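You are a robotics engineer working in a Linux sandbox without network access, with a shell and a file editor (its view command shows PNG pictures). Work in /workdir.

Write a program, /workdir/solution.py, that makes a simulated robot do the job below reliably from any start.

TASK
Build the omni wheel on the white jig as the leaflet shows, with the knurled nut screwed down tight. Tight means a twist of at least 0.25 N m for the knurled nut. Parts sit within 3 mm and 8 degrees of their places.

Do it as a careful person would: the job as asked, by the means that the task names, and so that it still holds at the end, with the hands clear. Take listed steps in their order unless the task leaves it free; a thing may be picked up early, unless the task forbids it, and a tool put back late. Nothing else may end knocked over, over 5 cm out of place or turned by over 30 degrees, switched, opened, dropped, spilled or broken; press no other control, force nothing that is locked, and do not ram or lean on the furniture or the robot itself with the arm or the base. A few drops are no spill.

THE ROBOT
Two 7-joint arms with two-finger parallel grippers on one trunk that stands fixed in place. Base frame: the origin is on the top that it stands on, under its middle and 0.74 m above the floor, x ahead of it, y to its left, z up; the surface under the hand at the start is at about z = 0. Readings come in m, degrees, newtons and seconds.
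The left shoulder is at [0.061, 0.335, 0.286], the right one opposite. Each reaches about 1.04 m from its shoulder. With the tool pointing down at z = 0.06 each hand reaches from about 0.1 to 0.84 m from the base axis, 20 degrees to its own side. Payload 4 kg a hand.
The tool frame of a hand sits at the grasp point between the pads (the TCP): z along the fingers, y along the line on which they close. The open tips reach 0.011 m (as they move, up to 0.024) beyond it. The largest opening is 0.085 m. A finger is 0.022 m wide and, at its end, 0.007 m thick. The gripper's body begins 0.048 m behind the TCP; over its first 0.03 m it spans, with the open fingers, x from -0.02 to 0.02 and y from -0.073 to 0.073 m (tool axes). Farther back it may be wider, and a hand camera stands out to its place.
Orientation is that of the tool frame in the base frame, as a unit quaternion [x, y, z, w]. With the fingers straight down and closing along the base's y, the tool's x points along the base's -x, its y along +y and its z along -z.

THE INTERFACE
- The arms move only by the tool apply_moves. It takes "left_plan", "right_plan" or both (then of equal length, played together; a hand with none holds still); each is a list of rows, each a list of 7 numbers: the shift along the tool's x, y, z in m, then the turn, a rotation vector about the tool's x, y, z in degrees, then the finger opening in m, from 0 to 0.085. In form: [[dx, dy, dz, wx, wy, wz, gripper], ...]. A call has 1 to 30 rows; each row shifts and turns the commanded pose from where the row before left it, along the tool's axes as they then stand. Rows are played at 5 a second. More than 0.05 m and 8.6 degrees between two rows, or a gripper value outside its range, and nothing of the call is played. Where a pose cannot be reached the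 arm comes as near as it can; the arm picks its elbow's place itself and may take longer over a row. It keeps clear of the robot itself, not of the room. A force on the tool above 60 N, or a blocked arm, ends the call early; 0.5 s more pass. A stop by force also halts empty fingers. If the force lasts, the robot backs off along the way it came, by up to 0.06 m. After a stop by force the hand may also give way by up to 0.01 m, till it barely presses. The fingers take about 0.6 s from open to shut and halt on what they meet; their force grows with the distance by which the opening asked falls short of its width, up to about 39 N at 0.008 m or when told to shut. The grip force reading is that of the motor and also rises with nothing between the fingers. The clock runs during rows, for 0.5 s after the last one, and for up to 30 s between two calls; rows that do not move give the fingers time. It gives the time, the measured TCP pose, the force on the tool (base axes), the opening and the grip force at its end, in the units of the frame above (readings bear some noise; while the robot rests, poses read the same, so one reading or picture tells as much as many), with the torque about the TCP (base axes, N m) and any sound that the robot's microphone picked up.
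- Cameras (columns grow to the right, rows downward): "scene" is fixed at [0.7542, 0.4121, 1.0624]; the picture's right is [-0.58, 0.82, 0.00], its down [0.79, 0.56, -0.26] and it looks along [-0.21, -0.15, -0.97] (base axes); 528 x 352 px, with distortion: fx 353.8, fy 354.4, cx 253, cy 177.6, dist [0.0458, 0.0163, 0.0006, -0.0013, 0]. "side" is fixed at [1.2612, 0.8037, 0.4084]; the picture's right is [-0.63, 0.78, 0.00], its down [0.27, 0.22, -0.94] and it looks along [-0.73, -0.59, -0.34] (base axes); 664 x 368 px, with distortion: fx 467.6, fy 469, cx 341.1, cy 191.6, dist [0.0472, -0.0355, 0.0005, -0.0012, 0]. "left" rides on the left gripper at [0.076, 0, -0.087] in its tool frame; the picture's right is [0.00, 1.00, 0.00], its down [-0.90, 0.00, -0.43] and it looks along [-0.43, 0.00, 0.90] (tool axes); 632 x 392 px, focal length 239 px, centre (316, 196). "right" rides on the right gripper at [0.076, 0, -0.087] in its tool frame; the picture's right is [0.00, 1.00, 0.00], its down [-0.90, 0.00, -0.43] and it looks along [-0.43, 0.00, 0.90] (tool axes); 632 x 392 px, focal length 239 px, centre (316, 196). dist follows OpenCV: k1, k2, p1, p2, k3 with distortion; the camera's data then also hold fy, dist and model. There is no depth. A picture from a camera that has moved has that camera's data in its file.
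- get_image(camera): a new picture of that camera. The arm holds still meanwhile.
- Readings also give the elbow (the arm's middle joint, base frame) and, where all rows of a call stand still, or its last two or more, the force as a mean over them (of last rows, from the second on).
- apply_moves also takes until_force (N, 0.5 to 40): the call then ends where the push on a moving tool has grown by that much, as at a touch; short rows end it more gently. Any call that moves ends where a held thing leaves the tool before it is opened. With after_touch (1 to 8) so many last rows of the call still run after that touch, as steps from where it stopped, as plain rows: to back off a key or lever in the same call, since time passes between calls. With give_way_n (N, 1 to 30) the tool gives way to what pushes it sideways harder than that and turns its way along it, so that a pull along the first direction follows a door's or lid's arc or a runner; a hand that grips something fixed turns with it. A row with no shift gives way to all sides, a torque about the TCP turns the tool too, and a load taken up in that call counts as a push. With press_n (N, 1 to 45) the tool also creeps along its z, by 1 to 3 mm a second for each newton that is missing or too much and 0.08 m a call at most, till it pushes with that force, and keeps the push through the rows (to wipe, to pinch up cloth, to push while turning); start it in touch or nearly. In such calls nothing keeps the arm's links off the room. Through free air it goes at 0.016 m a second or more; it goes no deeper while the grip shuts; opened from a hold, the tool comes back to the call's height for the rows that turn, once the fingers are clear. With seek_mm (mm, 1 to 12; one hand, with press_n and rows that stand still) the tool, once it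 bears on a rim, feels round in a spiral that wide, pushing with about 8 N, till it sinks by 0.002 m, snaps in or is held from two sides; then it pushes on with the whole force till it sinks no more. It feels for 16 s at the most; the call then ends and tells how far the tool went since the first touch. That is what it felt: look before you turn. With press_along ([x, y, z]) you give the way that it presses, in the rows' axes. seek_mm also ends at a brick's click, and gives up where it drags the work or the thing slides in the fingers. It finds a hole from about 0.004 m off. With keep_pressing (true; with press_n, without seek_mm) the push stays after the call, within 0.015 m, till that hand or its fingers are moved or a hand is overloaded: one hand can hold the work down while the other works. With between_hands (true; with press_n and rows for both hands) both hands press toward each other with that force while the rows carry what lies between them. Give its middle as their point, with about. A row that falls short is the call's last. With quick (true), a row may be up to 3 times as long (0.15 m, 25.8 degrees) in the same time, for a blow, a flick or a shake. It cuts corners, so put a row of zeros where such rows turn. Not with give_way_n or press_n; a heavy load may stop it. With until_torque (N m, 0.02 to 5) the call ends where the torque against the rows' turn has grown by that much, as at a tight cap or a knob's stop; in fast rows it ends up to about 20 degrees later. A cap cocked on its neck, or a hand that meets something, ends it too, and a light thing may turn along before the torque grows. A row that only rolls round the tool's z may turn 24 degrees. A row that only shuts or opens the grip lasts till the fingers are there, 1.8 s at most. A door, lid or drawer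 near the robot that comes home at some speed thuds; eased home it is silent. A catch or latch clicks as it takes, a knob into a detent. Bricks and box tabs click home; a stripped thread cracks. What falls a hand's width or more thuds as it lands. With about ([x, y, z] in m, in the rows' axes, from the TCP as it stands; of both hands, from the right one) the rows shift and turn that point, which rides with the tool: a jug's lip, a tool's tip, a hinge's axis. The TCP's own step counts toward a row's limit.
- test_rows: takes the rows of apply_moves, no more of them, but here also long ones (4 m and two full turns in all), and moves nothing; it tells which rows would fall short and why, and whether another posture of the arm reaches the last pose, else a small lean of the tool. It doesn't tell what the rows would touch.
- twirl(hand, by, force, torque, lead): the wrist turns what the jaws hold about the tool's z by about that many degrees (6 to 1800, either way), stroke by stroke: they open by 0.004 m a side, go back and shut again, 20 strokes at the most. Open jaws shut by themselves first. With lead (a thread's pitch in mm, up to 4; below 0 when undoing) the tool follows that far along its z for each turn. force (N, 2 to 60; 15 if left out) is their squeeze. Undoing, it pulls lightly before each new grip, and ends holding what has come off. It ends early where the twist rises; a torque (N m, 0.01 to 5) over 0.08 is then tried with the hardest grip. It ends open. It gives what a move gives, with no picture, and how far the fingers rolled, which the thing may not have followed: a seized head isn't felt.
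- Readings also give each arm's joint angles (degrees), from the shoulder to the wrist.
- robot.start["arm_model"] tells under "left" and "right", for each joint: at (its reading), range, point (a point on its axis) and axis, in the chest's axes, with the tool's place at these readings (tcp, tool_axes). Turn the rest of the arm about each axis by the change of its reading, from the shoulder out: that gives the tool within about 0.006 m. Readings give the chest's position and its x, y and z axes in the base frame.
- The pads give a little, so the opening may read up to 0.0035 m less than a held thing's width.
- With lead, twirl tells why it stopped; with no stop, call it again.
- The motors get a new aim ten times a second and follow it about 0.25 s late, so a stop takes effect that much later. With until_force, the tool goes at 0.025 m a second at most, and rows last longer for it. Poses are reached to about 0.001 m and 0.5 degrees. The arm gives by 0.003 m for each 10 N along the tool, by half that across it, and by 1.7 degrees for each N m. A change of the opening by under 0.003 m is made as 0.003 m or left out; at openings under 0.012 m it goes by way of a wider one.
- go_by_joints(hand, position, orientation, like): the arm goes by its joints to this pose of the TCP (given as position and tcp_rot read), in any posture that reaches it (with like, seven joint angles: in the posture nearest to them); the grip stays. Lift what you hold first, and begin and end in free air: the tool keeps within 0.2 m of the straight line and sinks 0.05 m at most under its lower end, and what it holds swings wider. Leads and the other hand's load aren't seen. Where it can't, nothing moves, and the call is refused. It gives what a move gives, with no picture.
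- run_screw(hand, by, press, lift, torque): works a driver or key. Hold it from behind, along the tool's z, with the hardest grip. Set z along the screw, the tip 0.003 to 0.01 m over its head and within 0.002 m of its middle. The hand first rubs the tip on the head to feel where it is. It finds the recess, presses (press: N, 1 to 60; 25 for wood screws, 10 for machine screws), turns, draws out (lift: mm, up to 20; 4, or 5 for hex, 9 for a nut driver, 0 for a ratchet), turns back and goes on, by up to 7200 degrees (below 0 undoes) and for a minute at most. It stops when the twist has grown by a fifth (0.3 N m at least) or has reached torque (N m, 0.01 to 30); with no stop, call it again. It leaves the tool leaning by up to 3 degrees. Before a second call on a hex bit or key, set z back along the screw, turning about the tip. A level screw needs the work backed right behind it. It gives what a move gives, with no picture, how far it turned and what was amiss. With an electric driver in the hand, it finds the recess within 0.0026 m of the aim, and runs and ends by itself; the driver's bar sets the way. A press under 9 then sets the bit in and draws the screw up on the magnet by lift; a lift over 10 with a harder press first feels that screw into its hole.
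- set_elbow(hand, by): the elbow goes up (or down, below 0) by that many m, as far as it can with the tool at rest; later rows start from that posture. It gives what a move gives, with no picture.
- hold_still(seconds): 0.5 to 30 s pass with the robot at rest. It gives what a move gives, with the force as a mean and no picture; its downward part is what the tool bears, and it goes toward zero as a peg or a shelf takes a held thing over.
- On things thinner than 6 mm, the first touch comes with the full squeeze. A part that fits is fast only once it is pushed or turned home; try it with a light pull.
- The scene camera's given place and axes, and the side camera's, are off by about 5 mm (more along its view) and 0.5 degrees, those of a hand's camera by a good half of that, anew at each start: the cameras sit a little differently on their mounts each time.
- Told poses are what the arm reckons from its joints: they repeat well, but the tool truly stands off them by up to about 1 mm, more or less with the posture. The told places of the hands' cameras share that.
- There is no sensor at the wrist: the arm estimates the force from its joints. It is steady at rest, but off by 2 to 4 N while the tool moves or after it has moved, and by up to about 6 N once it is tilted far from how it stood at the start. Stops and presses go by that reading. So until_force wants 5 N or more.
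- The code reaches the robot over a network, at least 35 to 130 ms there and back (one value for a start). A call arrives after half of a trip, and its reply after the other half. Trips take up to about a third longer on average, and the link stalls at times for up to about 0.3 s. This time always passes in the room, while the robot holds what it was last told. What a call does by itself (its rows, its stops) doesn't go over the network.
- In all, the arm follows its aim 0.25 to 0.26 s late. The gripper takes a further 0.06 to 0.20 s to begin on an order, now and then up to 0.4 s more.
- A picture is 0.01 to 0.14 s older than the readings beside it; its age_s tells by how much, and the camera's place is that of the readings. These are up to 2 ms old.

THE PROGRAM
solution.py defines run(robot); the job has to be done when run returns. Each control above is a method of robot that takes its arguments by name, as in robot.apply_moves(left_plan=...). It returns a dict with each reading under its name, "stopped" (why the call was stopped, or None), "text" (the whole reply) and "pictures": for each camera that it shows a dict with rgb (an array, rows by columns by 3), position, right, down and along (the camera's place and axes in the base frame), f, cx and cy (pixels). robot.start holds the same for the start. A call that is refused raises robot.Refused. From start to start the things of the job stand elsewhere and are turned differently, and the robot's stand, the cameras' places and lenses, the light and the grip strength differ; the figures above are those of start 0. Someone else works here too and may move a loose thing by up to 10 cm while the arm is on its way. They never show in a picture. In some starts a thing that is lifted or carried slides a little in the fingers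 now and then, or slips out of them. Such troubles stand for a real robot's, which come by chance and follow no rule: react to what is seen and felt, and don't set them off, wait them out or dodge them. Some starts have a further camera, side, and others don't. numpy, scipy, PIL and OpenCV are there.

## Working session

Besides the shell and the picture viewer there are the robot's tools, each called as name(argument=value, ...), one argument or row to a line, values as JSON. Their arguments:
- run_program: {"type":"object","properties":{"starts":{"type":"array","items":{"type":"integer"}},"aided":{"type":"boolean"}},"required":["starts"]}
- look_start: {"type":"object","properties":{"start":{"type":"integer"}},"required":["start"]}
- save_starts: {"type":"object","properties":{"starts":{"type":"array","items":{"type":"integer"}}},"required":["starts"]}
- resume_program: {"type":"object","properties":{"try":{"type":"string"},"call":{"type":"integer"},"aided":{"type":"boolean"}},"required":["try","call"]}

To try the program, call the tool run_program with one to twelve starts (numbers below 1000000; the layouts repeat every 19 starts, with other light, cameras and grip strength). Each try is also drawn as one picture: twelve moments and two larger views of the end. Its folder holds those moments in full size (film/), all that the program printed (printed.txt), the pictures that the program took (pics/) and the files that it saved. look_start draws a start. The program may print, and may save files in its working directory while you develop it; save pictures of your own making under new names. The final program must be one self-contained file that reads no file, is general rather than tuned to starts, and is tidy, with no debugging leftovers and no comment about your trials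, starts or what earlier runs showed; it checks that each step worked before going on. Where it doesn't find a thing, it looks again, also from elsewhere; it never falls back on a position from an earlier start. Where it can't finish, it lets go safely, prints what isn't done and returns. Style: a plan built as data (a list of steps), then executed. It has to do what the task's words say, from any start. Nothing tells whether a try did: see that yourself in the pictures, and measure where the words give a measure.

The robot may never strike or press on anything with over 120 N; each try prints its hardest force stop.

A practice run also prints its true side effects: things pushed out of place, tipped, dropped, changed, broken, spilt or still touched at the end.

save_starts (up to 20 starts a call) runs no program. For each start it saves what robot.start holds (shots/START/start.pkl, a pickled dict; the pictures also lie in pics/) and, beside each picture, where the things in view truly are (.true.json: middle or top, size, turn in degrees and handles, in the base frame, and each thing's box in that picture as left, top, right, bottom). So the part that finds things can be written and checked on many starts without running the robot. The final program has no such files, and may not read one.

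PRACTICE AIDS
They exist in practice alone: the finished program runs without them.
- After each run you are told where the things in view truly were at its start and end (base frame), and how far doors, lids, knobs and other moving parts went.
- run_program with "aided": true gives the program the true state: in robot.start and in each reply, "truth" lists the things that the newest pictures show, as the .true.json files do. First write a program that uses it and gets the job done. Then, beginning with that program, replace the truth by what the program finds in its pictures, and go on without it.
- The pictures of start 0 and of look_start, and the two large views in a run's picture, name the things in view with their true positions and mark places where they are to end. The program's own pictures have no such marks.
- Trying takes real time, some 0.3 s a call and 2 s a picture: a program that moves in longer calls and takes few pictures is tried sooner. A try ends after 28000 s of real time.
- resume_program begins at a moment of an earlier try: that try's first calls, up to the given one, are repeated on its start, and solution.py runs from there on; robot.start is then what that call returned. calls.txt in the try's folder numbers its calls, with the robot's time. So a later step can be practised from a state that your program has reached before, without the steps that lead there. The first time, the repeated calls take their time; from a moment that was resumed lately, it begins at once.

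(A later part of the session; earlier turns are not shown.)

```bash
cd /workdir/dev; cat d1_arm.py d2_room.py e1_grips.py
```

```text
# ---------------------------------------------------------------- the arm

def tool_axes(yaw, lean=(0, 0)):
    """yaw tells where the tool's x (the camera's side) points, lean which way and how far the fingers lean."""
    return turn([lean[1], -lean[0], 0]) @ turn(UP * yaw) @ np.diag([1.0, -1.0, -1.0])


def backed(tool, distance):
    return shifted(tool, -tool[:3, 2] * distance)


def tilt_of(tool):
    return angle_between(tool[:3, 2], -UP)


def raised(tool, height):
    return shifted(tool, UP * max(0.0, height - tool[2, 3]))


class Arm:
    """One arm: its readings, its reach, and moves to poses of the tool."""
    HAND_LENGTH, NEAREST, FARTHEST, MOST_ROLL = 0.3095, 0.252, 0.718, 115.0

    def __init__(self, robot, hand):
        self.robot, self.hand, self.side = robot, hand, 1 if hand == "left" else -1
        self.shoulder = np.array([0.061, 0.335 * self.side, 0.286])
        self.read(robot.start)
        self.camera, self.mount = inverse(self.tool) @ camera_of(robot.start["pictures"][hand]), np.zeros(6)
        self.aim, self.opening, self.holding = self.tool, WIDE, None

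    def read(self, reply):
        self.tool = pose(reply[self.hand + "_position"], Rotation.from_quat(reply[self.hand + "_tcp_rot"]).as_matrix())
        self.width = reply[self.hand + "_grip_width"]
        self.roll = reply[self.hand + "_joint angles"][6]
        self.reply = reply

    def look(self):
        return View(self.robot.get_image(camera=self.hand)["pictures"][self.hand], self)

    def to_wrist(self, tool):
        return backed(tool, self.HAND_LENGTH)[:3, 3] - self.shoulder

    def reaches(self, tool, spare=0.0):
        to_wrist = self.to_wrist(tool)
        return self.NEAREST + spare <= length(to_wrist) <= self.FARTHEST - spare and length(to_wrist[:2]) > 0.15

    def stance(self, tool, roll=0.0):
        """Position, yaw and lean. The yaw is counted so that the last joint stays in its range, near this roll."""
        lean = unit(tool[:2, 2]) * tilt_of(tool)
        yaw = bearing(turn([-lean[1], lean[0], 0]) @ tool[:3, 0])
        expected = bearing(self.to_wrist(tool)) - self.side * roll
        return np.r_[tool[:3, 3], expected + wrap(yaw - expected), lean]

    def can_stand(self, tool):
        roll = self.stance(tool)[3] - bearing(self.to_wrist(tool))
        return self.reaches(tool) and abs(roll) <= self.MOST_ROLL

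    def swing(self, tool):
        """How far the hand has to turn to get to this pose."""
        return abs(self.stance(tool)[3] - self.stance(self.aim, self.roll)[3])

    def way(self, goals, pace):
        """The poses, one for each row, that lead through these goals with a halt at each."""
        poses, here = [], self.stance(self.aim, self.roll)
        for goal in goals:
            there = self.stance(goal)
            if abs(wrap(there[3] - here[3])) < 8:
                there[3] = here[3] + wrap(there[3] - here[3])
            rows = max(1, int(np.ceil(max(length(there[:3] - here[:3]) / pace, length(there[3:] - here[3:]) / 7.5))))
            poses += [pose(s[:3], tool_axes(s[3], s[4:])) for s in np.linspace(here, there, rows + 1)[1:]] + [goal]
            here = there
        return poses

    def ways_to(self, goal):
        """Lists of goals that lead to this one: the low and straight ones first, then higher ones and detours."""
        start, end = self.stance(self.aim, self.roll), self.stance(goal)
        across, half = np.cross(UP, unit((end - start)[:3] * [1, 1, 0])), (start + end) / 2
        choices = itertools.product(np.arange(0.03, 0.36, 0.015), (0, 0.08, -0.08, 0.16, -0.16))
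        for height, detour in sorted(choices, key=lambda choice: choice[0] + abs(choice[1])):
            first, last = (raised(tool, height) for tool in (self.aim, goal))
            bend = pose((first[:3, 3] + last[:3, 3]) / 2 + across * detour, tool_axes(half[3], half[4:]))
            needed = height > start[2], detour != 0, height > end[2], True
            yield list(itertools.compress((first, bend, last, goal), needed))

    def play(self, rows, aim=None, **options):
        """Plays rows that lead to this aim. Without one, or after a stop, the arm aims at where it has got to."""
        plan = [[*map(float, row), self.opening] for row in rows]
        self.read(self.robot.apply_moves(**{self.hand + "_plan": plan}, **options))
        stopped = self.reply["stopped"]
        self.aim = self.tool if stopped or aim is None else aim
        if self.holding and (self.width < self.holding - 5 * MM or "left the tool" in (stopped or "")):
            self.holding = None
            print("   ", stopped, self.tool[:3, 3], self.width, self.reply["t"])  # dev
            raise Trouble("the part slipped out of the fingers")
        return stopped

    def move(self, *goals, pace=0.04, touching=False):
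        """Moves through these poses. Unless it may be touching something, the tool has to get there."""
        poses = [self.aim] + self.way(goals, pace)
        steps = [inverse(a) @ b for a, b in zip(poses, poses[1:])]
        rows = [[*step[:3, 3], *turn_of(step[:3, :3])] for step in steps]
        for first in range(0, len(rows), 30):
            stopped = self.play(rows[first:first + 30], poses[min(first + 30, len(rows))])
            if stopped:
                raise Trouble(f"a move was stopped: {stopped}")
        if not touching:
            if not alike(self.aim, self.tool, 5 * MM, 3):
                self.aim = self.tool
                raise Trouble("the hand didn't get where it was sent")
            self.settle(0.7)

    def settle(self, share):
        """Rows only tell steps, so the pose aimed at drifts: in free air the reading corrects it."""
        miss = inverse(self.aim) @ self.tool
        self.aim = self.aim @ pose(miss[:3, 3] * share, turn(turn_of(miss[:3, :3]) * share))

    def unwind(self):
        """Puts the elbow back on top: it drifts aside as the arm goes to and fro, till a joint runs out."""
        if abs(self.reply[self.hand + "_joint angles"][2]) > 20:
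            with contextlib.suppress(self.robot.Refused):
                self.read(self.robot.go_by_joints(hand=self.hand, position=self.reply[self.hand + "_position"],
                                                  orientation=self.reply[self.hand + "_tcp_rot"],
                                                  like=[0, 20, 0, 90, 0, 70, self.roll]))
                self.aim = self.tool

    def grip(self, opening):
        self.opening, self.holding = float(np.clip(opening, 0, WIDE)), None
        self.play([np.zeros(6)] * 2, self.aim)

    def twirl(self, turns, pitch, twist):
        """Turns a nut, and ends open. Tells whether it stopped the wrist with the twist asked for."""
        self.read(self.robot.twirl(hand=self.hand, by=360 * turns, force=15, torque=twist, lead=pitch / MM))
        self.aim, self.opening, self.holding = self.tool, min(self.width, WIDE), None
        print("    twirl", round(360 * turns), twist, [self.reply[k] for k in ("stopped", "t", "fingers rolled", "strokes", self.hand + "_force")])  # dev
        return "torque asked" in (self.reply["stopped"] or "")


# ---------------------------------------------------------------- the things on the table, and ways between them

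class Thing:
    """A part or the jig. Once built in, it has a seat on another thing."""

    def __init__(self, kind, where):
        self.kind, self.shape, self.pose, self.home = kind, SHAPES[kind], where, where
        self.base = self.seat = None

    @property
    def place(self):
        return self.pose[:3, 3]

    def cloud(self):
        return carry(self.pose, np.r_[self.shape.points[::2], self.shape.body])

    def odd_lies(self):
        """How a part that has fallen may lie near its noted place: poses, each with the spread for a fit."""
        flat = level(*self.place, yaw_of(self.pose))
        if self.kind == "roller":  # flat at any height, or with one end propped up
            propped = [flat @ pose(UP * 3 * MM, turn([tilt, 0, 0])) for tilt in (-38, -28, 28, 38)]
            return [(flat, (3, 3, 3, 0, 0, 10))] + [(lie, (3, 3, 1, 1.5, 0, 7)) for lie in propped]
        if self.kind in DISCS and self.place[2] < 0.03:
            on_rim = pose(UP * self.shape.radius, turn([90, 0, 0])) @ pose(-self.shape.middle)
            middle = carry(self.pose, self.shape.middle)
            return [(level(*middle[:2], 0, yaw) @ on_rim, (5, 5, 0.5, 3, 3, 8)) for yaw in range(0, 360, 20)]
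        return [(shifted(flat, UP * rise * MM), (4, 4, 4, 5, 5, 5)) for rise in (0, 12, 24)]


class Solid:
    """Convex blocks that move with the tool."""

    def __init__(self, blocks):
        self.blocks, self.corners = blocks, np.concatenate(blocks)
        self.planes = [np.unique(ConvexHull(block).equations.round(6), axis=0) for block in blocks]

    def gap(self, tool, obstacles):
        """The least room left to the table and to obstacles (points, each with its own margin)."""
        local = carry(inverse(tool), obstacles[:, :3])
        near = ((local > self.corners.min(0) - 0.05) & (local < self.corners.max(0) + 0.05)).all(1)
        gaps = [((local[near] @ planes[:, :3].T + planes[:, 3]).max(1) - obstacles[near, 3]).min(initial=0.03)
                for planes in self.planes]
        return min(*gaps, carry(tool, self.corners)[:, 2].min())


@functools.lru_cache(maxsize=None)
def bare_hand(opening):
    camera, wrist = box((0.03, 0.1), (-0.03, 0.03), (-0.125, -0.072), 1), box((-0.045, 0.045), (-0.045, 0.045), (-0.35, -0.085), 1)
    return Solid(gripper_blocks(opening) + [camera, wrist])


def hand_solid(opening, load=None):
    """The hand, and with it the outline of a load given as (shape, pose in the hand)."""
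    hand = bare_hand(round(opening, 3))
    if load is None:
        return hand
    shape = load[0]
    outline = box(*shape.extent.T, 1) if shape is SHAPES["roller"] else post((0, 0), shape.radius, *shape.extent[:, 2])
    return Solid(hand.blocks + [carry(load[1], outline)])


def with_margin(points, margin):
    return np.c_[points, np.full(len(points), margin)]


def post(middle, radius, bottom, top):
    """Points on an upright cylinder."""
    ring = circle(radius, middle, 20)
    return np.concatenate([np.c_[ring, np.full(len(ring), z)] for z in np.linspace(bottom, top, 2 + int((top - bottom) / 0.015))])


ROBOT_POSTS = np.r_[post((0.06, 0.33), 0.048, 0, 0.25), post((0.06, -0.33), 0.048, 0, 0.25),
                    post((0.02, 0), 0.05, 0, 0.1), post((0.02, 0), 0.025, 0.1, 0.5)]


RAILS = np.concatenate([box((-26, 26), (side * 18, side * 25), (15, 21), 3.5) for side in (-1, 1)]) * MM


class Room:
    """What is known of the table: things, the leaflet on its stand and the roller tray."""

    def __init__(self):
        self.things, self.bumps, self.space = [], [], np.zeros(COARSE.points.shape[:2])
        self.leaflet = self.tray = self.rails = np.zeros((0, 3))

    @property
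    def jig(self):
        return self.things[0]

    def loose(self, kind=None):
        return [thing for thing in self.things if thing.base is None and thing.kind != "jig" and kind in (None, thing.kind)]

    def built(self, kind=None):
        return [thing for thing in self.things if (thing.base or thing.kind == "jig") and kind in (None, thing.kind)]

    def survey(self, views, wanted):
        """Finds the loose parts of a list of kinds, and what else is on the table. Tells whether all were found."""
        leaflet = find_leaflet(views, self.jig.place)
        self.leaflet = self.leaflet if leaflet is None else leaflet
        table, self.tray = seen_as(views, "table").max(0) > 0.5, find_tray(views)
        self.things, missing = self.built(), list(wanted)
        for sighting in sightings(views, set(wanted), 0.45):
            thing = self.identify(sighting) if missing else None
            if thing and thing.kind in missing:
                missing.remove(thing.kind)
                self.things.append(thing)
                table |= length((COARSE.points - thing.place)[..., :2]) < thing.shape.radius + 0.01
        self.space = COARSE.room_in(cv2.morphologyEx(table.astype(np.uint8), cv2.MORPH_CLOSE, np.ones((3, 3))))
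        print("survey", missing, [(t.kind, *(t.place * 1000).round().astype(int).tolist(), round(yaw_of(t.pose))) for t in self.loose()])  # dev
        return not missing

    def identify(self, sighting):
        """The new thing that a sighting shows, if it is none of the known ones and its edges bear it out."""
        _, kind, where, view = sighting
        place, radius = where[:3, 3], SHAPES[kind].radius
        if (any(length((thing.place - place)[:2]) < max(radius, thing.shape.radius) for thing in self.things)
                or not view.shows(place[None] + UP * LOOKS[kind].height * MM,
                                  [(thing.shape, thing.pose) for thing in self.things])[0]):
            return None
        if kind == "roller":
            in_tray = (length((self.tray - place)[:, :2]) < 0.008).any()
            where = shifted(where, UP * (0.018 if in_tray else 0.012))
        guesses = [(kind, where)]
        if kind == "middle":  # its two layers of arms look alike from above
            guesses.append((kind, where @ level(yaw=36)))
        if kind in DISCS:
            guesses = [(disc, where) for disc in DISCS]
        fits = [(kind, Fit([view], SHAPES[kind], guess, (3, 3, 0.5, 0, 0, 5 * (kind not in DISCS))))
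                for kind, guess in guesses]
        kind, fit = max(fits, key=lambda pair: pair[1].quality)
        print("     id", [(k, round(f.quality, 2)) for k, f in fits]) if len(fits) > 1 else 0  # dev
        return Thing(kind, level(*fit.pose[:2, 3], where[2, 3], yaw_of(fit.pose))) if fit.quality > GOOD_FIT else None

    def note_rails(self):
        """Notes where the tray's rails run, from the rollers that lie on them side by side."""
        poses = [roller.pose for roller in self.loose("roller") if roller.place[2] > 0.015]
        if poses:
            yaw = bearing(np.median([heading(2 * yaw_of(where)) for where in poses], 0)) / 2
            self.rails = np.concatenate([carry(level(*where[:2, 3], 0, yaw), RAILS) for where in poses])

    def free_spots(self, thing, near):
        """Places on the table where a thing can be put down, the nearest first."""
        radius = thing.shape.radius
        spots = COARSE.points[::3, ::3][self.space[::3, ::3] > radius + 0.025]
        others = np.concatenate([other.cloud() for other in self.things if other is not thing])
        for spot in sorted(spots, key=lambda spot: length(spot - near)):
            if (length(spot - self.jig.place) > radius + 0.1
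                    and length((others - spot)[:, :2]).min() > radius + 0.025):
                yield spot

    def update(self, thing, where):
        """Notes a new pose of a thing, and of the rollers that it bears."""
        thing.pose = where
        for roller in self.built("roller"):
            if roller.base is thing:
                roller.pose = where @ roller.seat

    def around(self, thing):
        """The shapes and poses of the other things that may hide this one."""
        return [(other.shape, other.pose) for other in self.things
                if other is not thing and length(other.place - thing.place) < 0.16]

    def bumps_at(self, tool):
        """How much the fingers have met near this pose; a bump in nearly the same pose counts twice."""
        return sum(alike(bump, tool, 0.03, angle) for bump in self.bumps for angle in (8, 45))

    def obstacles(self, without=None, into_tray=False, margin=0.01):
        """Points that the hand must stay off, each with a margin: none for parts, this one for what is less sure."""
        clouds = [thing.cloud() for thing in self.things if thing is not without]
        return np.r_[with_margin(np.concatenate(clouds + [self.rails if into_tray else self.tray]), 0.0),
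                     with_margin(np.r_[self.leaflet, ROBOT_POSTS], margin)]

    def route(self, arm, goal, solid, without=None):
        """Goals for the arm that lead to this one past the things in the way, with as much room as can be had."""
        def clear(tool):
            wanted = min(room, *(gap + widening * length(tool[:3, 3] - place) for place, gap in ends))
            return arm.reaches(tool, spare=-0.006) and solid.gap(tool, obstacles) > wanted - 0.001

        for room, widening, margin in ((0.012, 0.2, 0.01), (0.012, 0.0, 0.01), (0.002, 0.0, 0.005)):
            obstacles = self.obstacles(without, margin=margin)
            ends = [(end[:3, 3], solid.gap(end, obstacles)) for end in (arm.aim, goal)]
            for goals in arm.ways_to(goal):
                if all(map(clear, arm.way(goals, 0.012))):
                    return goals
        raise Trouble("there is no free way")


# ---------------------------------------------------------------- how each part is held and where it goes (mm)

# A grasp: the tool's pose on the part, the part's width there, how wide the fingers open to get there, and how
# awkward it is. A part is built in only with a grasp that is not awkward at all; else it is put down and taken anew.
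Grasp = namedtuple("Grasp", "tool width opening awkward")
MOST_TILT = 63
ANY_TILT = range(-45, MOST_TILT + 1, 3)


def pinches(point, way, width, depth, room, tilts, awkward=0):
    """Grasps that reach so deep under a point of a part's top, with the tool's x pointing this way."""
    for tilt in tilts:
        # A tilted finger dips into the part with one corner; that corner's cut is centred on the point.
        axes, slope, sign = tool_axes(way, heading(way)[:2] * tilt), np.tan(np.radians(abs(tilt))), np.copysign(1, tilt)
        behind = depth * slope
        ahead = min(FINGER_WIDTH * np.hypot(1, slope) - behind, depth / max(slope, 1e-6))
        tips = point - UP * depth + sign * (axes[:, 0] * FINGER_WIDTH - heading(way) * (ahead - behind)) / 2
        yield Grasp(backed(pose(tips * MM, axes), tip_reach(width * MM)), width * MM, (width + room) * MM,
                    awkward + (tilt != 0))


def hub_grasps():
    for angle, flip in itertools.product(range(0, 360, 72), (90, -90)):
        yield from pinches(1.5 * heading(angle) + UP * 42.4, angle + flip, 28.5, 20, 20, ANY_TILT)


def plate_grasps(top, depth, most_tilt):
    """Upright fingers wedge into two pockets. Tilted ones would ride up there, so they take the neck of an arm."""
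    slight, steep = range(-most_tilt, most_tilt + 1, 3), [tilt for tilt in ANY_TILT if abs(tilt) >= 30]
    for angle, flip in itertools.product(range(0, 360, 72), (0, 180)):
        yield from pinches(10.6 * heading(angle + 36) + UP * top, angle + 36 + flip, 48.5, depth, 22, slight)
        yield from pinches(32.1 * heading(angle) + UP * top, angle + flip, 13.8, 6.3, 9, steep)


def disc_grasps(top, width, depth):
    for way in range(0, 360, 15):
        yield from pinches(UP * top, way, width, depth, 16, ANY_TILT)


def roller_grasps():
    """The fingers take the barrel, leaning round it if need be; in a tight place, the ends of the axle."""
    for way, tilt in itertools.product((90, -90), ANY_TILT):
        axes, depth = tool_axes(way, heading(way + 90)[:2] * tilt), 6 * MM * (1 - abs(tilt) / 75)
        yield Grasp(backed(pose(axes=axes), tip_reach(24 * MM) - depth), 24 * MM, 30.5 * MM, 0)
    for way in (0, 180):
        yield from pinches(UP * 5, way, 46.4, 10, 7, ANY_TILT, awkward=1)
        for skew, aside in itertools.product(range(-21, 22, 7), (0, -2, 2, -4, 4)):
            yield from pinches(UP * 5 + heading(way + skew) * aside, way + skew, 46.4, 10, 7, [0],
                               awkward=2 + abs(skew) * 0.4 + abs(aside))


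GRASPS = {
    "hub": list(hub_grasps()),
    "middle": list(plate_grasps(25, 12, 18)),
    "cover": list(plate_grasps(8, 6.3, 9)),
    "washer": list(disc_grasps(8, 41.8, 6.3)),
    "nut": list(disc_grasps(14.2, 37.6, 9.5)),
    "roller": list(roller_grasps()),
}


# How a part goes in: the poses on its seat that are alike, how high over it and how far aside the hand looks from,
# the heights at which it feels for a hindrance, how it wiggles then (x, y, turn), and how far the fingers let go.
Way = namedtuple("Way", "turns hover aside stages wiggle release")
FIFTHS, ANY_TURN = [level(yaw=yaw) for yaw in range(0, 360, 72)], [level(yaw=yaw) for yaw in range(0, 360, 15)]
LEANING = [pose(axes=turn([0, 18, 0])) @ level(yaw=yaw) for yaw in (0, 180)]
WAYS = {
    "hub": Way(FIFTHS, 25, 0, (12, 6, 0), (1.2, 1.2, 3), 12),
    "roller": Way(LEANING, 45, 0, (15, 9, 3, 0), (1.0, 1.6, 0), 6),
    "middle": Way(FIFTHS, 64, 60, (54, 47, 34, 28, 12, 5, 0), (1.2, 1.2, 2), 8),
    "cover": Way(FIFTHS, 40, 60, (29, 22, 12, 6, 3, 0), (1.2, 1.2, 2), 4),
    "washer": Way(ANY_TURN, 32, 35, (21, 15, 8, 0), (1.5, 1.5, 0), 10),
    "nut": Way(ANY_TURN, 16, 35, (5,), (0, 0, 0), 10),
}

Step = namedtuple("Step", "name action kind base seat")


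def roller_steps(base, first_pocket, height):
    return [Step(f"roller {k + 1} in the {base} plate", "build", "roller", base,
                 level(yaw=first_pocket + 72 * k) @ level(50.55 * MM, 0, height * MM)) for k in range(5)]


PLAN = [
    Step("jig and parts found", "prepare", None, None, None),
    Step("hub plate on the jig", "build", "hub", "jig", level(z=20 * MM)),
    *roller_steps("hub", 0, 8),
    Step("middle plate on the hub", "build", "middle", "hub", level(z=11 * MM)),
    *roller_steps("middle", 36, 22),
    Step("cover plate on the middle plate", "build", "cover", "middle", level(z=25 * MM)),
    Step("washer on the stud", "build", "washer", "hub", level(z=44 * MM)),
    Step("nut started on the stud", "start_nut", "nut", "hub", level(z=61 * MM)),
    Step("nut screwed down tight", "tighten", None, "hub", level(z=52 * MM)),
]
```

```bash
cd /workdir/dev; cat e2_job.py z_dev.py z_drop.py
```

```text
# ---------------------------------------------------------------- the job

HOME = (0.47, 0.25, 90)
LOOKOUTS = [  # rounds of places to look from: x, y and the way of the tool's x, as for the left hand
    [(0.27, 0.2, 90), HOME, (0.66, 0.22, 90)],
    [(0.62, 0.08, 90), (0.35, 0.07, 90)],
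    [(0.36, 0.2, 0), (0.64, 0.3, 0), (0.5, 0.15, -90)],
]
ROUND_ABOUT = [(0, 0.1, 0), (90, 0.1, 0), (-90, 0.1, 0)]
LOOKOUT_HEIGHT, TRIES, ON_SEAT, PITCH = 0.31, 8, 2.5 * MM, 1.75 * MM
SURE_COLOUR = 0.78  # the shadow in an empty pocket is partly as black as a roller
TWISTS = [0.45] * 9 + [0.3] * 4  # N m, one for each go at the nut; a weak grip slips short of the higher one


class Job:
    def __init__(self, robot):
        self.robot, self.room, self.to_do = robot, Room(), list(PLAN)
        self.arms, pictures = [Arm(robot, "left"), Arm(robot, "right")], robot.start["pictures"]
        found = sightings([View(pictures["scene"])] + [View(pictures[arm.hand], arm) for arm in self.arms], ["jig"], 0.6)
        if found and found[0].pose[1, 3] < 0:
            self.arms.reverse()
        self.arm, self.held, self.in_hand = self.arms[0], None, None

    # ---- getting to know the table

    def prepare(self, _):
        """Gives the job to the arm on the jig's side, parks the other one and finds all the things."""
        room = self.room
        for self.arm, idle in (self.arms, self.arms[::-1]):
            up, parked = raised(idle.aim, LOOKOUT_HEIGHT), pose((0.376, 0.17 * idle.side, 0.45), idle.aim[:3, :3])
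            idle.move(*filter(idle.reaches, [up]), parked)
            self.arm.move(raised(self.arm.aim, LOOKOUT_HEIGHT))
            for views in self.look_round():
                for sighting in sightings(views, ["jig"], 0.65)[:1]:
                    room.things = [Thing("jig", sighting.pose)]
                    room.survey(views, self.wanted())
                    self.calibrate()
                    for view in views:
                        view.correct(self.arm.mount)
                    if not room.survey(views, self.wanted()):
                        self.search()
                    return room.note_rails()
        raise Trouble("the jig isn't found")

    def wanted(self):
        return [step.kind for step in self.to_do if step.kind]

    def go_to_lookout(self, x, y, yaw):
        self.travel(pose((x, y * self.arm.side, LOOKOUT_HEIGHT), tool_axes(yaw * self.arm.side)), WIDE)

    def look_round(self):
        """Looks over the table from more and more places, and gives all the views after each round."""
        views = []
        for places in LOOKOUTS:
            for place in places:
                self.go_to_lookout(*place)
                views.append(self.arm.look())
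                keep(views[-1])  # dev
            yield views

    def search(self):
        """Looks for the loose parts anew, if need be from every place. Tells whether all were found."""
        return any(self.room.survey(views, self.wanted()) for views in self.look_round())

    def look_at(self, place, stances):
        """Gives views of a place, from those stances that are free: each a yaw, a height and a shift ahead."""
        arm = self.arm
        ahead = bearing(place - arm.shoulder)
        for yaw, height, beyond in stances:
            tool = pose(place + UP * height + heading(ahead) * beyond, tool_axes(ahead + yaw * arm.side))
            if arm.reaches(tool) and hand_solid(WIDE).gap(tool, self.room.obstacles()) > 0.005:
                self.travel(tool, WIDE)
                yield arm.look()

    def calibrate(self):
        """Finds how the hand's camera sits, from pictures of the jig taken from several sides."""
        arm, jig = self.arm, self.room.jig
        views = list(self.look_at(jig.place, [(90, 0.1, 0), (90, 0.1, -0.14), (90, 0.1, 0.14),
                                              (0, 0.12, 0.02), (0, 0.12, -0.09), (-90, 0.1, 0)]))
        jig.pose = max((Fit(views[:1], jig.shape, jig.pose @ level(yaw=yaw), (4, 4, 4, 0, 0, 4))
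                        for yaw in range(0, 72, 12)), key=lambda fit: fit.quality).pose
        for spread in (4, 1):
            fits = [Fit([view], jig.shape, jig.pose, (spread, spread, spread, 0.3, 0.3, 1.5),
                        others=self.room.around(jig)) for view in views]
            for fit in fits * (spread == 1): note("calibrate", "jig", fit, fit.views[0])  # dev
            fits = [fit for fit in fits if fit.quality > GOOD_FIT]
            if len(fits) < 3:
                raise Trouble("the jig isn't seen well")
            arm.mount, jig.pose = camera_mount(fits)
        print("mount", (arm.mount * [1000, 1000, 1000, 1, 1, 1]).round(2), (jig.place * 1000).round(2), yaw_of(jig.pose))  # dev

    # ---- moving and measuring

    def travel(self, goal, opening=None):
        arm = self.arm
        solid = hand_solid(max(arm.width, opening or 0), (self.held.shape, self.in_hand) if self.held else None)
        arm.opening = opening or arm.opening
        arm.move(*self.room.route(arm, goal, solid, self.held))

    def measure(self, view, thing, spread, odd_lies=(), least_colour=0.5):
        """Fits a thing near its known pose, else in odd lies, and notes the new pose if the picture bears it out."""
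        def worth(fit):
            return fit.quality * colour_share(thing.kind, fit) ** 3

        if self.held:
            self.held.pose = view.tool @ self.in_hand
        others = self.room.around(thing)
        fits = (Fit([view], thing.shape, guess, spread, turn(UP * yaw_of(guess)), others)
                for guess, spread in [(thing.pose, spread), *odd_lies])
        fit = next(fits)
        if worth(fit) < SURE_FIT:
            fit = likeliest([fit, *fits], worth)
        note("measure", thing.kind, fit, view)  # dev
        if fit.guess is not thing.pose: print("      ODD tilt", round(angle_between(fit.pose[:3, 2], UP)))  # dev
        if fit.quality < GOOD_FIT or colour_share(thing.kind, fit) < least_colour:
            print("      rejected")  # dev
            return False
        self.room.update(thing, fit.pose)
        return True

    def measure_held(self, view):
        """Finds how the part lies in the hand. It may have slid there, so a wide search competes with a close one."""
        thing = self.held
        spread = (1, 0.3, 0.6, 0, 0.7, 0.5) if thing.kind == "roller" else (1.5, 1, 1.5, 1, 2, 1.5)
        close, wide = (Fit([view], thing.shape, view.tool @ self.in_hand, spread, view.tool[:3, :3])
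                       for spread in (spread, (4, 0.3, 4, 0, 7, 0.5)))
        note("held", thing.kind, close, view); note("wide", thing.kind, wide, view)  # dev
        fit = likeliest([close, wide])
        if fit is wide: print("      SLID")  # dev
        if fit.quality > GOOD_FIT:
            self.in_hand = inverse(view.tool) @ fit.pose
        return fit.quality > GOOD_FIT

    # ---- taking and putting down

    def best_grasp(self, thing):
        """The handiest grasp that the arm reaches and that is clear of other things, if there is one."""
        def drawbacks(grasp):
            return room.bumps_at(grasp.tool), grasp.awkward, tilt_of(grasp.tool) + arm.swing(grasp.tool) / 100

        arm, room = self.arm, self.room
        options = [grasp._replace(tool=thing.pose @ grasp.tool) for grasp in GRASPS[thing.kind]]
        options = [grasp for grasp in options if tilt_of(grasp.tool) < MOST_TILT + 1 and arm.can_stand(grasp.tool)
                   and arm.reaches(backed(grasp.tool, 0.06)) and arm.reaches(shifted(grasp.tool, UP * 0.09))]
        options.sort(key=drawbacks)
        for margin in (0.01, 0.003):
            obstacles = room.obstacles(thing, thing.kind == "roller", margin)
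            for grasp in options:
                if hand_solid(grasp.opening).gap(grasp.tool, obstacles) > 0.001:
                    return grasp
        return None

    def choose(self, kind):
        """The loose part of this kind that lies nearest to the jig and can be taken."""
        for thing in sorted(self.room.loose(kind), key=lambda thing: length(thing.place - self.room.jig.place)):
            if self.best_grasp(thing):
                return thing
        raise Trouble(f"no {kind} is found that can be taken")

    def approach(self, thing):
        """Goes over a part and looks at it from close by. Returns the grasp for it."""
        arm, grasp = self.arm, self.best_grasp(thing)
        spread = (0.7, 0.7, 1.5, 0, 0, 0) if thing.base else (3, 3, 0.3, 0, 0, 4 * (thing.kind not in DISCS))
        for _ in range(4):
            if grasp is None:
                raise Trouble(f"the {thing.kind} can't be reached")
            self.travel(backed(grasp.tool, 0.06), grasp.opening)
            if not self.measure(arm.look(), thing, spread, () if thing.base else thing.odd_lies()):
                raise Trouble(f"the {thing.kind} isn't where it was")
            before, grasp = grasp, self.best_grasp(thing)
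            if grasp and grasp.width == before.width and alike(grasp.tool, before.tool, 0.008, 20):
                return grasp
        raise Trouble(f"the {thing.kind} doesn't stay put")

    def reach_for(self, thing):
        """Brings the open fingers down on both sides of a part. Returns the grasp."""
        arm, grasp = self.arm, self.approach(thing)
        arm.move(backed(grasp.tool, 0.025))
        for height in (0.008, 0.0):
            arm.move(backed(grasp.tool, height), pace=0.01, touching=True)
            say("down", height, arm, backed(grasp.tool, height))  # dev
            if carry(inverse(grasp.tool), arm.tool[:3, 3])[2] < -height - 0.0025:
                self.room.bumps.append(grasp.tool)
                raise Trouble(f"the fingers met something beside the {thing.kind}")
        return grasp

    def take(self, thing):
        """Grips a part and lifts it. Tells whether it can be built in as it is held."""
        arm, grasp = self.arm, self.reach_for(thing)
        in_hand, lay_flat = inverse(arm.tool) @ thing.pose, angle_between(thing.pose[:3, 2], UP) < 10
        arm.grip(0.0)
        say("gripped", thing.kind, arm, grasp.tool, round(tilt_of(grasp.tool)), grasp.awkward)  # dev
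        if abs(arm.width - grasp.width) > 0.007:
            arm.grip(grasp.opening)
            self.room.bumps.append(grasp.tool)
            raise Trouble(f"the fingers didn't close on the {thing.kind}")
        if thing.kind == "roller" and not grasp.awkward:  # the fingers have centred it and turned it straight
            in_hand = pose(in_hand[:3, 3] * [1, 0, 1], turn([180, 0, 0]) @ turn(UP * 90))
        self.held, self.in_hand, arm.holding = thing, in_hand, arm.width
        arm.move(shifted(grasp.tool, UP * 0.015), pace=0.008, touching=True)
        arm.move(shifted(grasp.tool, UP * 0.04), pace=0.015)
        return lay_flat and not grasp.awkward

    def lower(self, seat, tool, stages, wiggle=(0, 0, 0)):
        """Lowers the held part stage by stage, and wiggles it where it is held up. Tells whether it got down."""
        arm = self.arm
        arm.move(shifted(tool, UP * stages[0] * MM), pace=0.02)
        for stage in stages[1:]:
            goal = shifted(tool, UP * stage * MM)
            arm.move(goal, pace=0.004, touching=True)
            say("lower", stage, arm, goal)  # dev
            for x, y, yaw in np.diag(wiggle)[[2, 1, 0]]:
                if (x or y or yaw) and arm.tool[2, 3] > goal[2, 3] + 1.5 * MM:
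                    offsets = [level(x * sign * MM, y * sign * MM, 0, yaw * sign) for sign in (1, -1, 0)]
                    arm.move(*(seat @ offset @ inverse(seat) @ goal for offset in offsets), pace=0.0012, touching=True)
                    say("WIGGLE", (x, y, yaw), arm, goal)  # dev
            if arm.tool[2, 3] > goal[2, 3] + 1.8 * MM:
                return False
            if arm.tool[2, 3] < goal[2, 3] + 0.9 * MM:
                arm.settle(0.4)
        return True

    def let_go(self):
        arm, thing = self.arm, self.held
        thing.pose, self.held = arm.tool @ self.in_hand, None
        arm.grip(arm.width + WAYS[thing.kind].release * MM)
        say("let go", thing.kind, arm, arm.aim)  # dev
        self.back_off()

    def back_off(self):
        self.arm.move(backed(self.arm.aim, 0.02), pace=0.007, touching=True)
        self.arm.move(backed(self.arm.aim, 0.04), pace=0.02)

    def places_aside(self):
        """Poses on free pieces of table where the upright hand reaches the held part; last, where it came from."""
        arm, thing = self.arm, self.held
        obstacles, solid = self.room.obstacles(thing), hand_solid(arm.width + 0.01)
        lying, rest = arm.tool @ self.in_hand, -thing.shape.extent[0, 2]
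        spots = list(self.room.free_spots(thing, lying[:3, 3]))
        for turned, spot in itertools.product((0, 60, -60, 120, -120, 180), spots):
            swing = bearing(spot - arm.shoulder) - bearing(lying[:3, 3] - arm.shoulder)
            seat = level(*spot[:2], rest, yaw_of(lying) + swing + turned)
            tool = seat @ inverse(self.in_hand)
            if (all(arm.reaches(pose(spot + UP * z, tool_axes(0)), 0.02) for z in (0, 0.12))
                    and arm.can_stand(tool) and solid.gap(shifted(tool, UP * 0.03), obstacles) > 0.005):
                yield seat
        yield thing.home

    def put_aside(self):
        """Puts the held part down by feel on the nearest free place."""
        thing, seat = self.held, next(self.places_aside())
        self.travel(shifted(seat @ inverse(self.in_hand), UP * 0.04))
        stages = (12, 7, 3, 0) if self.measure_held(self.arm.look()) else range(36, -1, -4)
        self.lower(seat, seat @ inverse(self.in_hand), stages)
        self.let_go()
        thing.pose = thing.home = seat

    def make_room(self, step):
        """Moves away the loose parts that lie where the wheel or the fingers will be."""
        for thing in self.room.loose():
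            cloud = thing.cloud()
            in_the_way = length((cloud - self.room.jig.place)[:, :2]) < np.where(cloud[:, 2] > 0.015, 0.085, 0.066)
            if thing.kind != step.kind and in_the_way.any() and self.best_grasp(thing):
                self.take(thing)
                self.put_aside()

    # ---- building

    def seat_of(self, step):
        seat = self.room.built(step.base)[0].pose @ step.seat
        return level(*seat[:3, 3], yaw_of(seat))

    def tool_on(self, step):
        """The pose of the tool that puts the held part on the step's seat with the least turning of the hand."""
        tools = [self.seat_of(step) @ turned @ inverse(self.in_hand) for turned in WAYS[step.kind].turns]
        solid, obstacles = hand_solid(self.arm.width), with_margin(self.room.leaflet, 0.005)
        tools = [tool for tool in tools if self.arm.can_stand(tool) and solid.gap(tool, obstacles) > 0]
        if not tools:
            raise Trouble(f"the {step.kind} can't be brought to its place")
        return min(tools, key=self.arm.swing)

    def bring(self, step):
        """Takes the step's part and lowers it onto its seat."""
        arm, way, (base,) = self.arm, WAYS[step.kind], self.room.built(step.base)
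        self.make_room(step)
        thing = self.choose(step.kind)
        if not self.take(thing):
            self.put_aside()
            if not self.take(thing):
                raise Trouble(f"the {step.kind} can't be held as it has to go in")
        for nudge in (0, 0.7, -0.7, 0):
            tool = self.tool_on(step)
            self.travel(shifted(tool, (UP * way.hover - heading(yaw_of(tool)) * way.aside) * MM))
            view = arm.look()
            if not self.measure_held(view):
                raise Trouble(f"the {step.kind} isn't seen in the hand")
            if not self.measure(view, base, (1, 1, 0.4, 0.1, 0.1, 0.3 if step.base == "jig" else 2)):
                raise Trouble(f"the {base.kind} isn't seen")
            seat = self.seat_of(step)
            tool = shifted(self.tool_on(step), seat[:3, 1] * nudge * MM)
            arm.move(shifted(tool, UP * way.hover * MM))
            if self.lower(seat, tool, way.stages, way.wiggle):
                return
            arm.move(shifted(tool, UP * way.hover * MM), pace=0.01)
        raise Trouble(f"the {step.kind} doesn't go in")

    def lies_on_seat(self, step, thing):
        """Looks, if need be from several sides, whether a part lies on the step's seat, and notes it if so."""
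        (base,), thing.pose = self.room.built(step.base), self.seat_of(step)
        spread = (0.5, 0.7, 0.3, 0.3, 0, 0.7) if thing.kind == "roller" else (1, 1, 1, 0.5, 0.5, 2)
        others = self.look_at(thing.place, ROUND_ABOUT)
        for view in itertools.chain([self.arm.look()], others):
            if thing.kind == "roller":
                self.measure(view, base, (1, 1, 0.4, 0.1, 0.1, 2))
            thing.pose = seat = self.seat_of(step)
            if self.measure(view, thing, spread, (), SURE_COLOUR) and length(thing.place - seat[:3, 3]) < ON_SEAT:
                print("   seat miss", (carry(inverse(seat), thing.place) * 1000).round(2))  # dev
                thing.base, thing.seat = base, step.seat
                return True
        return False

    def confirm(self, step, thing):
        if not self.lies_on_seat(step, thing):
            raise Trouble(f"the {thing.kind} isn't seen in its place")

    def build(self, step):
        self.bring(step)
        thing = self.held
        self.let_go()
        self.confirm(step, thing)

    def start_nut(self, step):
        """Sets the nut on the end of the stud and gives it its first turn."""
        self.bring(step)
        if length(self.in_hand[:2, 3]) > 2.5 * MM or angle_between(self.in_hand[:3, 2], -UP) > 5:
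            raise Trouble("the nut has slid off the axis of the hand")
        self.arm.play([np.zeros(6)] * 8, press_n=5)
        nut, self.held = self.held, None
        print("   nut touches at", ((self.arm.tool @ self.in_hand)[:3, 3] - self.seat_of(step)[:3, 3]) * 1000)  # dev
        self.arm.twirl(1, PITCH, TWISTS[0])
        self.back_off()
        self.confirm(step, nut)

    def tighten(self, step):
        """Turns the nut till it stops the wrist three times running, and checks that it lies on the washer."""
        (nut,), stops = self.room.built("nut"), 0
        for twist in TWISTS:
            nut.pose = level(*nut.place)
            self.reach_for(nut)
            to_go = max(0.0, nut.place[2] - self.seat_of(step)[2, 3])
            turns = min(to_go / PITCH + 1, 2.0)
            stops = stops + 1 if self.arm.twirl(turns, PITCH, twist) else 0
            nut.pose = shifted(nut.pose, -UP * min(to_go, turns * PITCH))
            self.back_off()
            if stops == 3:
                return self.confirm(step, nut)
        raise Trouble("the nut doesn't get tight")

    # ---- running the plan

    def clear_hand(self):
        """Takes the hand up from the work and puts down what it still holds."""
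        arm = self.arm
        if self.held and not arm.holding:
            self.room.things.remove(self.held)
            self.held = None
        arm.move(shifted(arm.aim, UP * 0.03) if self.held else backed(arm.aim, 0.03), pace=0.01, touching=True)
        arm.move(raised(arm.aim, 0.14), pace=0.02, touching=True)
        arm.settle(1.0)
        if self.held:
            self.put_aside()

    def recover(self, step):
        """Gets ready for another try. Tells whether the step's part is in its place after all."""
        snap(self.robot, self.arm)  # dev
        self.clear_hand()
        self.go_to_lookout(*HOME)
        self.arm.unwind()
        if not step.kind or self.search() or len(self.room.loose(step.kind)) == self.wanted().count(step.kind):
            return False
        thing = Thing(step.kind, self.seat_of(step))
        self.room.things.append(thing)
        if self.lies_on_seat(step, thing):
            return True
        thing.pose = self.seat_of(step)  # it may lie askew on the wheel
        views = self.look_at(thing.place, ROUND_ABOUT)
        if not any(self.measure(view, thing, (3, 3, 3, 3, 3, 5), thing.odd_lies(), SURE_COLOUR) for view in views):
            self.room.things.remove(thing)
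        return False

    def carry_out(self, step):
        print("STEP", step.name, self.arm.reply["t"])  # dev
        for attempt in range(TRIES):
            try:
                if not (attempt and self.recover(step)):
                    getattr(self, step.action)(step)
                return True
            except (Trouble, self.robot.Refused) as trouble:
                print(f"{step.name}: {trouble}")
        return False

    def withdraw(self):
        for _ in range(TRIES):
            try:
                self.clear_hand()
                return self.arm.move(raised(self.arm.aim, 0.25), touching=True)
            except (Trouble, self.robot.Refused) as trouble:
                print(f"withdrawing: {trouble}")


def camera_mount(fits):
    """The camera's mounting and the jig's pose that agree best with the edges found in all these fits."""
    def misses(values):
        mount, where = values[:6] * [MM, MM, MM, 1, 1, 1], level(*values[6:9] * MM, values[9])
        rows = [values[:3] / 4, values[3:6] / 0.3, [values[8] / 0.1]]
        for fit in fits:
            (edges,) = fit.edges
            edges.view.correct(mount)
            off = ((edges.view.project(carry(where, edges.local)) - edges.pixels) * edges.across).sum(1)
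            rows.append((off - fit.target) * np.sqrt(fit.weight) * 0.5)
        return np.concatenate(rows)

    first = np.r_[np.zeros(6), fits[0].pose[:3, 3] / MM, yaw_of(fits[0].pose)]
    values = least_squares(misses, first, x_scale="jac").x
    misses(values)
    return values[:6] * [MM, MM, MM, 1, 1, 1], level(*values[6:9] * MM, values[9])


def run(robot):
    job = Job(robot)
    while job.to_do and job.carry_out(job.to_do[0]):
        job.to_do.pop(0)
    job.withdraw()
    if job.to_do:
        print("Not done: " + "; ".join(step.name for step in job.to_do) + ".")
    else:
        print("The wheel is built and its nut is tight.")


# ---- dev only
import pickle
np.set_printoptions(suppress=True, linewidth=200, legacy="1.25")
_SEEN = []
def keep(view):
    if not hasattr(view, "n"):
        _SEEN.append(0); view.n = len(_SEEN)
        pickle.dump(dict(rgb=view.rgb.astype(np.uint8), told=view.told, camera=view.camera, focal=view.focal, centre=view.centre, tool=view.tool, opening=view.opening), open(f"v{view.n:03d}.pkl", "wb"))
    return view.n
def note(what, kind, fit, view):
    n = keep(view)
    pickle.dump((kind, fit.guess, fit.pose, fit.spread, fit.axes, [(next(k for k in SHAPES if SHAPES[k] is s), p) for s, p in fit.others]), open(f"v{n:03d}_{what}_{kind}.fit", "wb"))
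    T = fit.pose
    _LOG.write(f"  v{n} {what} {kind} {(T[:3,3]*1000).round(1)} yaw {yaw_of(T):.1f} d {(fit.state*fit.spread*[1000,1000,1000,1,1,1]).round(1)} q {fit.quality:.2f} n {fit.count}\n")
def say(what, arg, arm, goal, *more):
    _LOG.write(f"    {what} {arg} {more or ''} err {((arm.tool[:3,3]-goal[:3,3])*1000).round(1)} F {arm.reply[arm.hand+'_force']} w {arm.width} g {arm.reply[arm.hand+'_grip_force']} t {arm.reply['t']} {np.round(arm.reply[arm.hand+'_joint angles']).astype(int) if what in('gripped','let go') else ''}\n")
def snap(robot, arm):
    keep(arm.look()); robot.get_image(camera="scene"); _LOG.write(f"  snap v{len(_SEEN)}\n")
_LOG = open("log.txt", "w", buffering=1)
_print = print
def print(*a):
    _print(*a, file=_LOG)
    if isinstance(a[0], str) and (": " in a[0][:45] or a[0].startswith("The wheel")) and not a[0].startswith(("t:", " ")) and "\n" not in a[0]: _print(*a)

# ---- dev only: lets parts fall on purpose, to try the recovery
_take, _travel, _carry_out = Job.take, Job.travel, Job.carry_out
def _drop(self, why):
    arm = self.arm; self._mode = None
    _LOG.write(f"INJECT {why} {self.held.kind} at {(arm.tool @ self.in_hand)[:3,3].round(3)}\n")
    self.robot.apply_moves(**{arm.hand + "_plan": [[0, 0, 0, 0, 0, 0, min(arm.width + 0.012, WIDE)]] * 3})
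    arm.play([np.zeros(6)] * 2, arm.aim)
def take(self, thing):
    out = _take(self, thing)
    if self._mode == "lift": _drop(self, "lift")
    return out
def travel(self, goal, opening=None):
    if self.held and self._mode == "carry":
        arm = self.arm
        goals = self.room.route(arm, goal, hand_solid(arm.width, (self.held.shape, self.in_hand)), self.held)
        way = [t for t in arm.way(goals, 0.03) if length((t[:3, 3] - self.room.jig.place)[:2]) > 0.14]
        if way:
            arm.move(*way[:1 + int(self._rng.uniform(0.3, 1) * len(way))]); _drop(self, "carry")
    return _travel(self, goal, opening)
def carry_out(self, step):
    if not hasattr(self, "_rng"): self._rng = np.random.default_rng(int(self.robot.start["pictures"]["scene"]["rgb"].sum()))
    self._mode = self._rng.choice(["lift", "carry", None], p=[0.35, 0.15, 0.5])
    return _carry_out(self, step)
Job.take, Job.travel, Job.carry_out = take, travel, carry_out
```

```bash
cd /workdir; cat dev/lib.py; cat runs/028_start311/log.txt | head -60; ls runs/028_start311
```

```text
import pickle,glob,sys,time,json
from PIL import Image,ImageDraw
import os
_src=''.join(open('/workdir/dev/'+f).read() for f in sorted(os.listdir('/workdir/dev')) if f[0] in 'abcde' and f.endswith('.py') and ('_' in f[:3]))
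exec(compile(_src,'sol','exec'))
np.set_printoptions(suppress=True,linewidth=200)
def pk(f):
    d=pickle.load(open(f,'rb')); return list(d['pictures'].values())[0] if 'pictures' in d else d
import types
def fakearm(tool,told,mount,w): return types.SimpleNamespace(tool=tool,camera=inverse(tool)@told,mount=mount,width=w)
def load(f,mount=np.zeros(6)):
    d=pk(f); return View(d,fakearm(pose(d['tp'],d['tR']),camera_of(d),mount,d['w']))
def mont(ims,out,cols=3,labels=None):
    w,h=ims[0].size; W=Image.new('RGB',(w*cols,h*((len(ims)+cols-1)//cols)))
    for k,im in enumerate(ims):
        im=im.copy()
        if labels: ImageDraw.Draw(im).text((3,3),str(labels[k]),fill=(255,255,0))
        W.paste(im,((k%cols)*w,(k//cols)*h))
    W.save(out)
def draw(view,fits,half=110,size=480,ctr=None,mask=True):
    fits=fits if isinstance(fits,list) else [fits]
    c=view.project(carry(fits[0].pose,fits[0].shape.middle)) if ctr is None else np.array(ctr,float)
    s=size/2/half; M=np.array([[s,0,size/2-s*c[0]],[0,s,size/2-s*c[1]]])
    im=cv2.warpAffine(view.rgb,M,(size,size),flags=cv2.INTER_CUBIC).clip(0,255).astype(np.uint8)
    if mask:
        m=cv2.warpAffine(view.clear,M,(size,size)); im[(m==0)]=(im[m==0]*0.7+[0,0,50]).astype(np.uint8)
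    for f in fits:
        e=Edges(view,f.shape,f.pose,f.axes,f.spread,f.others)
        if not len(e.pixels): continue
        e.search(4); w=(e.strength*np.exp(-0.5*(e.found/0.8)**2)).max(1)
        for p,ww in zip(e.pixels@M[:,:2].T+M[:,2],w):
            cv2.circle(im,tuple(np.round(p*16).astype(int)),14,(0,255,255) if ww>0.35 else (255,0,255),-1,cv2.LINE_AA,4)
    return Image.fromarray(im)
def desc(f):
    T=f.pose; return f"{(T[:3,3]*1000).round(2)} yaw {yaw_of(T):.2f} tilt {T[2,:2].round(3)*57.3} q {f.quality:.2f} n {f.count}"
def lv(run,n,mount=None):
    d=pickle.load(open(glob.glob(f'/workdir/runs/{rn(run)}/v{n:03d}.pkl')[0],'rb')); t=d['told']
    if mount is None:
        M=inverse(t)@d['camera']; mount=np.r_[M[:3,3],turn_of(M[:3,:3])]
    return View(dict(rgb=d['rgb'],position=t[:3,3],right=t[:3,0],down=t[:3,1],along=t[:3,2],f=d['focal'][0],cx=d['centre'][0]+.5,cy=d['centre'][1]+.5),fakearm(d['tool'],t,mount,d['opening']))
def lf(run,n,what,kind):
    k,guess,p,spread,axes,others=pickle.load(open(glob.glob(f'/workdir/runs/{rn(run)}/v{n:03d}_{what}_{kind}.fit')[0],'rb'))
    class F: pass
    f=F(); f.shape=SHAPES[k]; f.guess=guess; f.pose=p; f.spread=spread; f.axes=axes; f.others=[(SHAPES[a],b) for a,b in others]; f.sp=spread/[MM,MM,MM,1,1,1]
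    return f
def bright(v,g=0.55):
    v.rgb=255*(v.rgb/255)**g; return v
def rn(run): return run if isinstance(run,str) else '%03d_*'%run
leaflet 0.8635313510894775 [0.465 0.097 0.   ] 0.0
     id [('washer', 0.87), ('nut', 0.46)]
     id [('washer', 0.61), ('nut', 0.81)]
survey [] [('washer', 218, -332, 0, 0), ('nut', 163, -74, 0, 0), ('roller', 796, -256, 18, 3), ('roller', 795, -172, 18, 0), ('roller', 685, -176, 18, 108), ('roller', 847, -172, 18, 3), ('roller', 847, -257, 18, 1), ('cover', 11, -160, 0, 4)]
  v4 measure roller [ 685.4 -174.5   18. ] yaw 110.5 d [ 1.1 -0.5 -0.   0.   0.   2.4] q 0.64 n 118
    down 0.008  err [-0.4  0.6 -0.2] F [0.9, -2.3, 1.8] w 0.0532 g 0.0 t 508.4 
    down 0.0  err [-0.2  0.9  0.7] F [2.1, -1.9, -0.2] w 0.0532 g 0.0 t 509.3 
    gripped roller (0, 7.6000000000000005) err [-0.1  0.8  0.8] F [1.9, -1.7, -0.2] w 0.0464 g 32.3 t 511.0 [  10   61   -9   57    9   62 -103]
  v5 held roller [685.2 -80.3  52.4] yaw 117.9 d [-0.4 -0.3 -0.   0.   0.1  0.1] q 0.44 n 104
  v5 wide roller [685.3 -76.7  48.2] yaw 118.4 d [-3.9 -1.3  4.1  0.   4.7 -0.3] q 0.59 n 107
      SLID
    lower 7  err [ 0.3  0.1 -0.6] F [1.0, -1.9, 0.4] w 0.0464 g 32.4 t 519.4 
    lower 3  err [-0.2  0.1 -0.7] F [0.4, -0.9, 0.3] w 0.0464 g 32.9 t 520.3 
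    lower 0  err [-0.3  0.2  0.2] F [-0.7, 1.1, 2.3] w 0.0464 g 32.9 t 521.3 
    let go roller  err [-0.1  0.3  0.3] F [-0.7, -1.6, 1.1] w 0.0529 g 0.0 t 522.5 [  15   65  -13   49    8   66 -100]
  v6 measure roller [678.9 -84.6  11.9] yaw 118.6 d [-1.2  7.6 -0.1  0.   0.   0.3] q 0.68 n 136
    down 0.008  err [-0.2  0.5  0.2] F [1.2, 0.7, -0.5] w 0.0308 g 0.2 t 531.2 
    down 0.0  err [0.5 0.6 0.5] F [0.7, -1.6, -0.1] w 0.0308 g 0.1 t 532.2 
    gripped roller (0, 0) err [0.5 0.6 0.8] F [0.4, -1.1, 0.7] w 0.0231 g 33.0 t 533.6 [ 12  67 -28  49  27  69  -5]
  v7 held roller [685.3 -79.   51.6] yaw 118.9 d [ 0.8 -0.4  0.2  0.  -0.  -0.1] q 0.23 n 85
  v7 wide roller [682.2 -80.8  47.9] yaw 118.9 d [-2.8 -0.3  3.9  0.   0.3 -0.1] q 0.28 n 86
    lower 32  err [ 0.5 -0.6  0.2] F [1.3, -1.5, 1.2] w 0.0231 g 32.8 t 539.7 
    lower 28  err [ 0.2  0.4 -0. ] F [1.7, -2.4, 0.7] w 0.0231 g 32.7 t 540.9 
    lower 24  err [ 0.   0.1 -0.2] F [1.1, -1.3, 1.8] w 0.0231 g 33.0 t 541.9 
    lower 20  err [-0.1 -1.1 -0.2] F [-0.8, 1.1, -0.2] w 0.0231 g 32.7 t 542.8 
    lower 16  err [-0.4  0.8 -0. ] F [1.4, -2.7, 1.1] w 0.0231 g 32.4 t 543.8 
    lower 12  err [0.1 0.1 0.3] F [1.4, -0.1, 2.0] w 0.0231 g 32.2 t 544.9 
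    lower 8  err [ 0.4  0.4 -0. ] F [0.8, -2.4, 0.1] w 0.0231 g 33.4 t 546.1 
    lower 4  err [ 0.2 -0.4  0.2] F [0.4, 0.3, 0.1] w 0.0231 g 33.1 t 547.0 
    lower 0  err [ 0.  -0.3  0.2] F [-0.2, -0.6, 2.8] w 0.0231 g 32.3 t 548.2 
    let go roller  err [ 0.  -0.2  0.1] F [-0.4, -0.7, 2.7] w 0.0287 g 0.0 t 549.4 [ 13  68 -29  46  29  70  -5]
calls.txt
film
film.png
log.txt
pics
printed.txt
solution.py
v001.pkl
v002.pkl
v003.pkl
v004.pkl
v004_measure_roller.fit
v005.pkl
v005_held_roller.fit
v005_wide_roller.fit
v006.pkl
v006_measure_roller.fit
v007.pkl
v007_held_roller.fit
v007_wide_roller.fit
```

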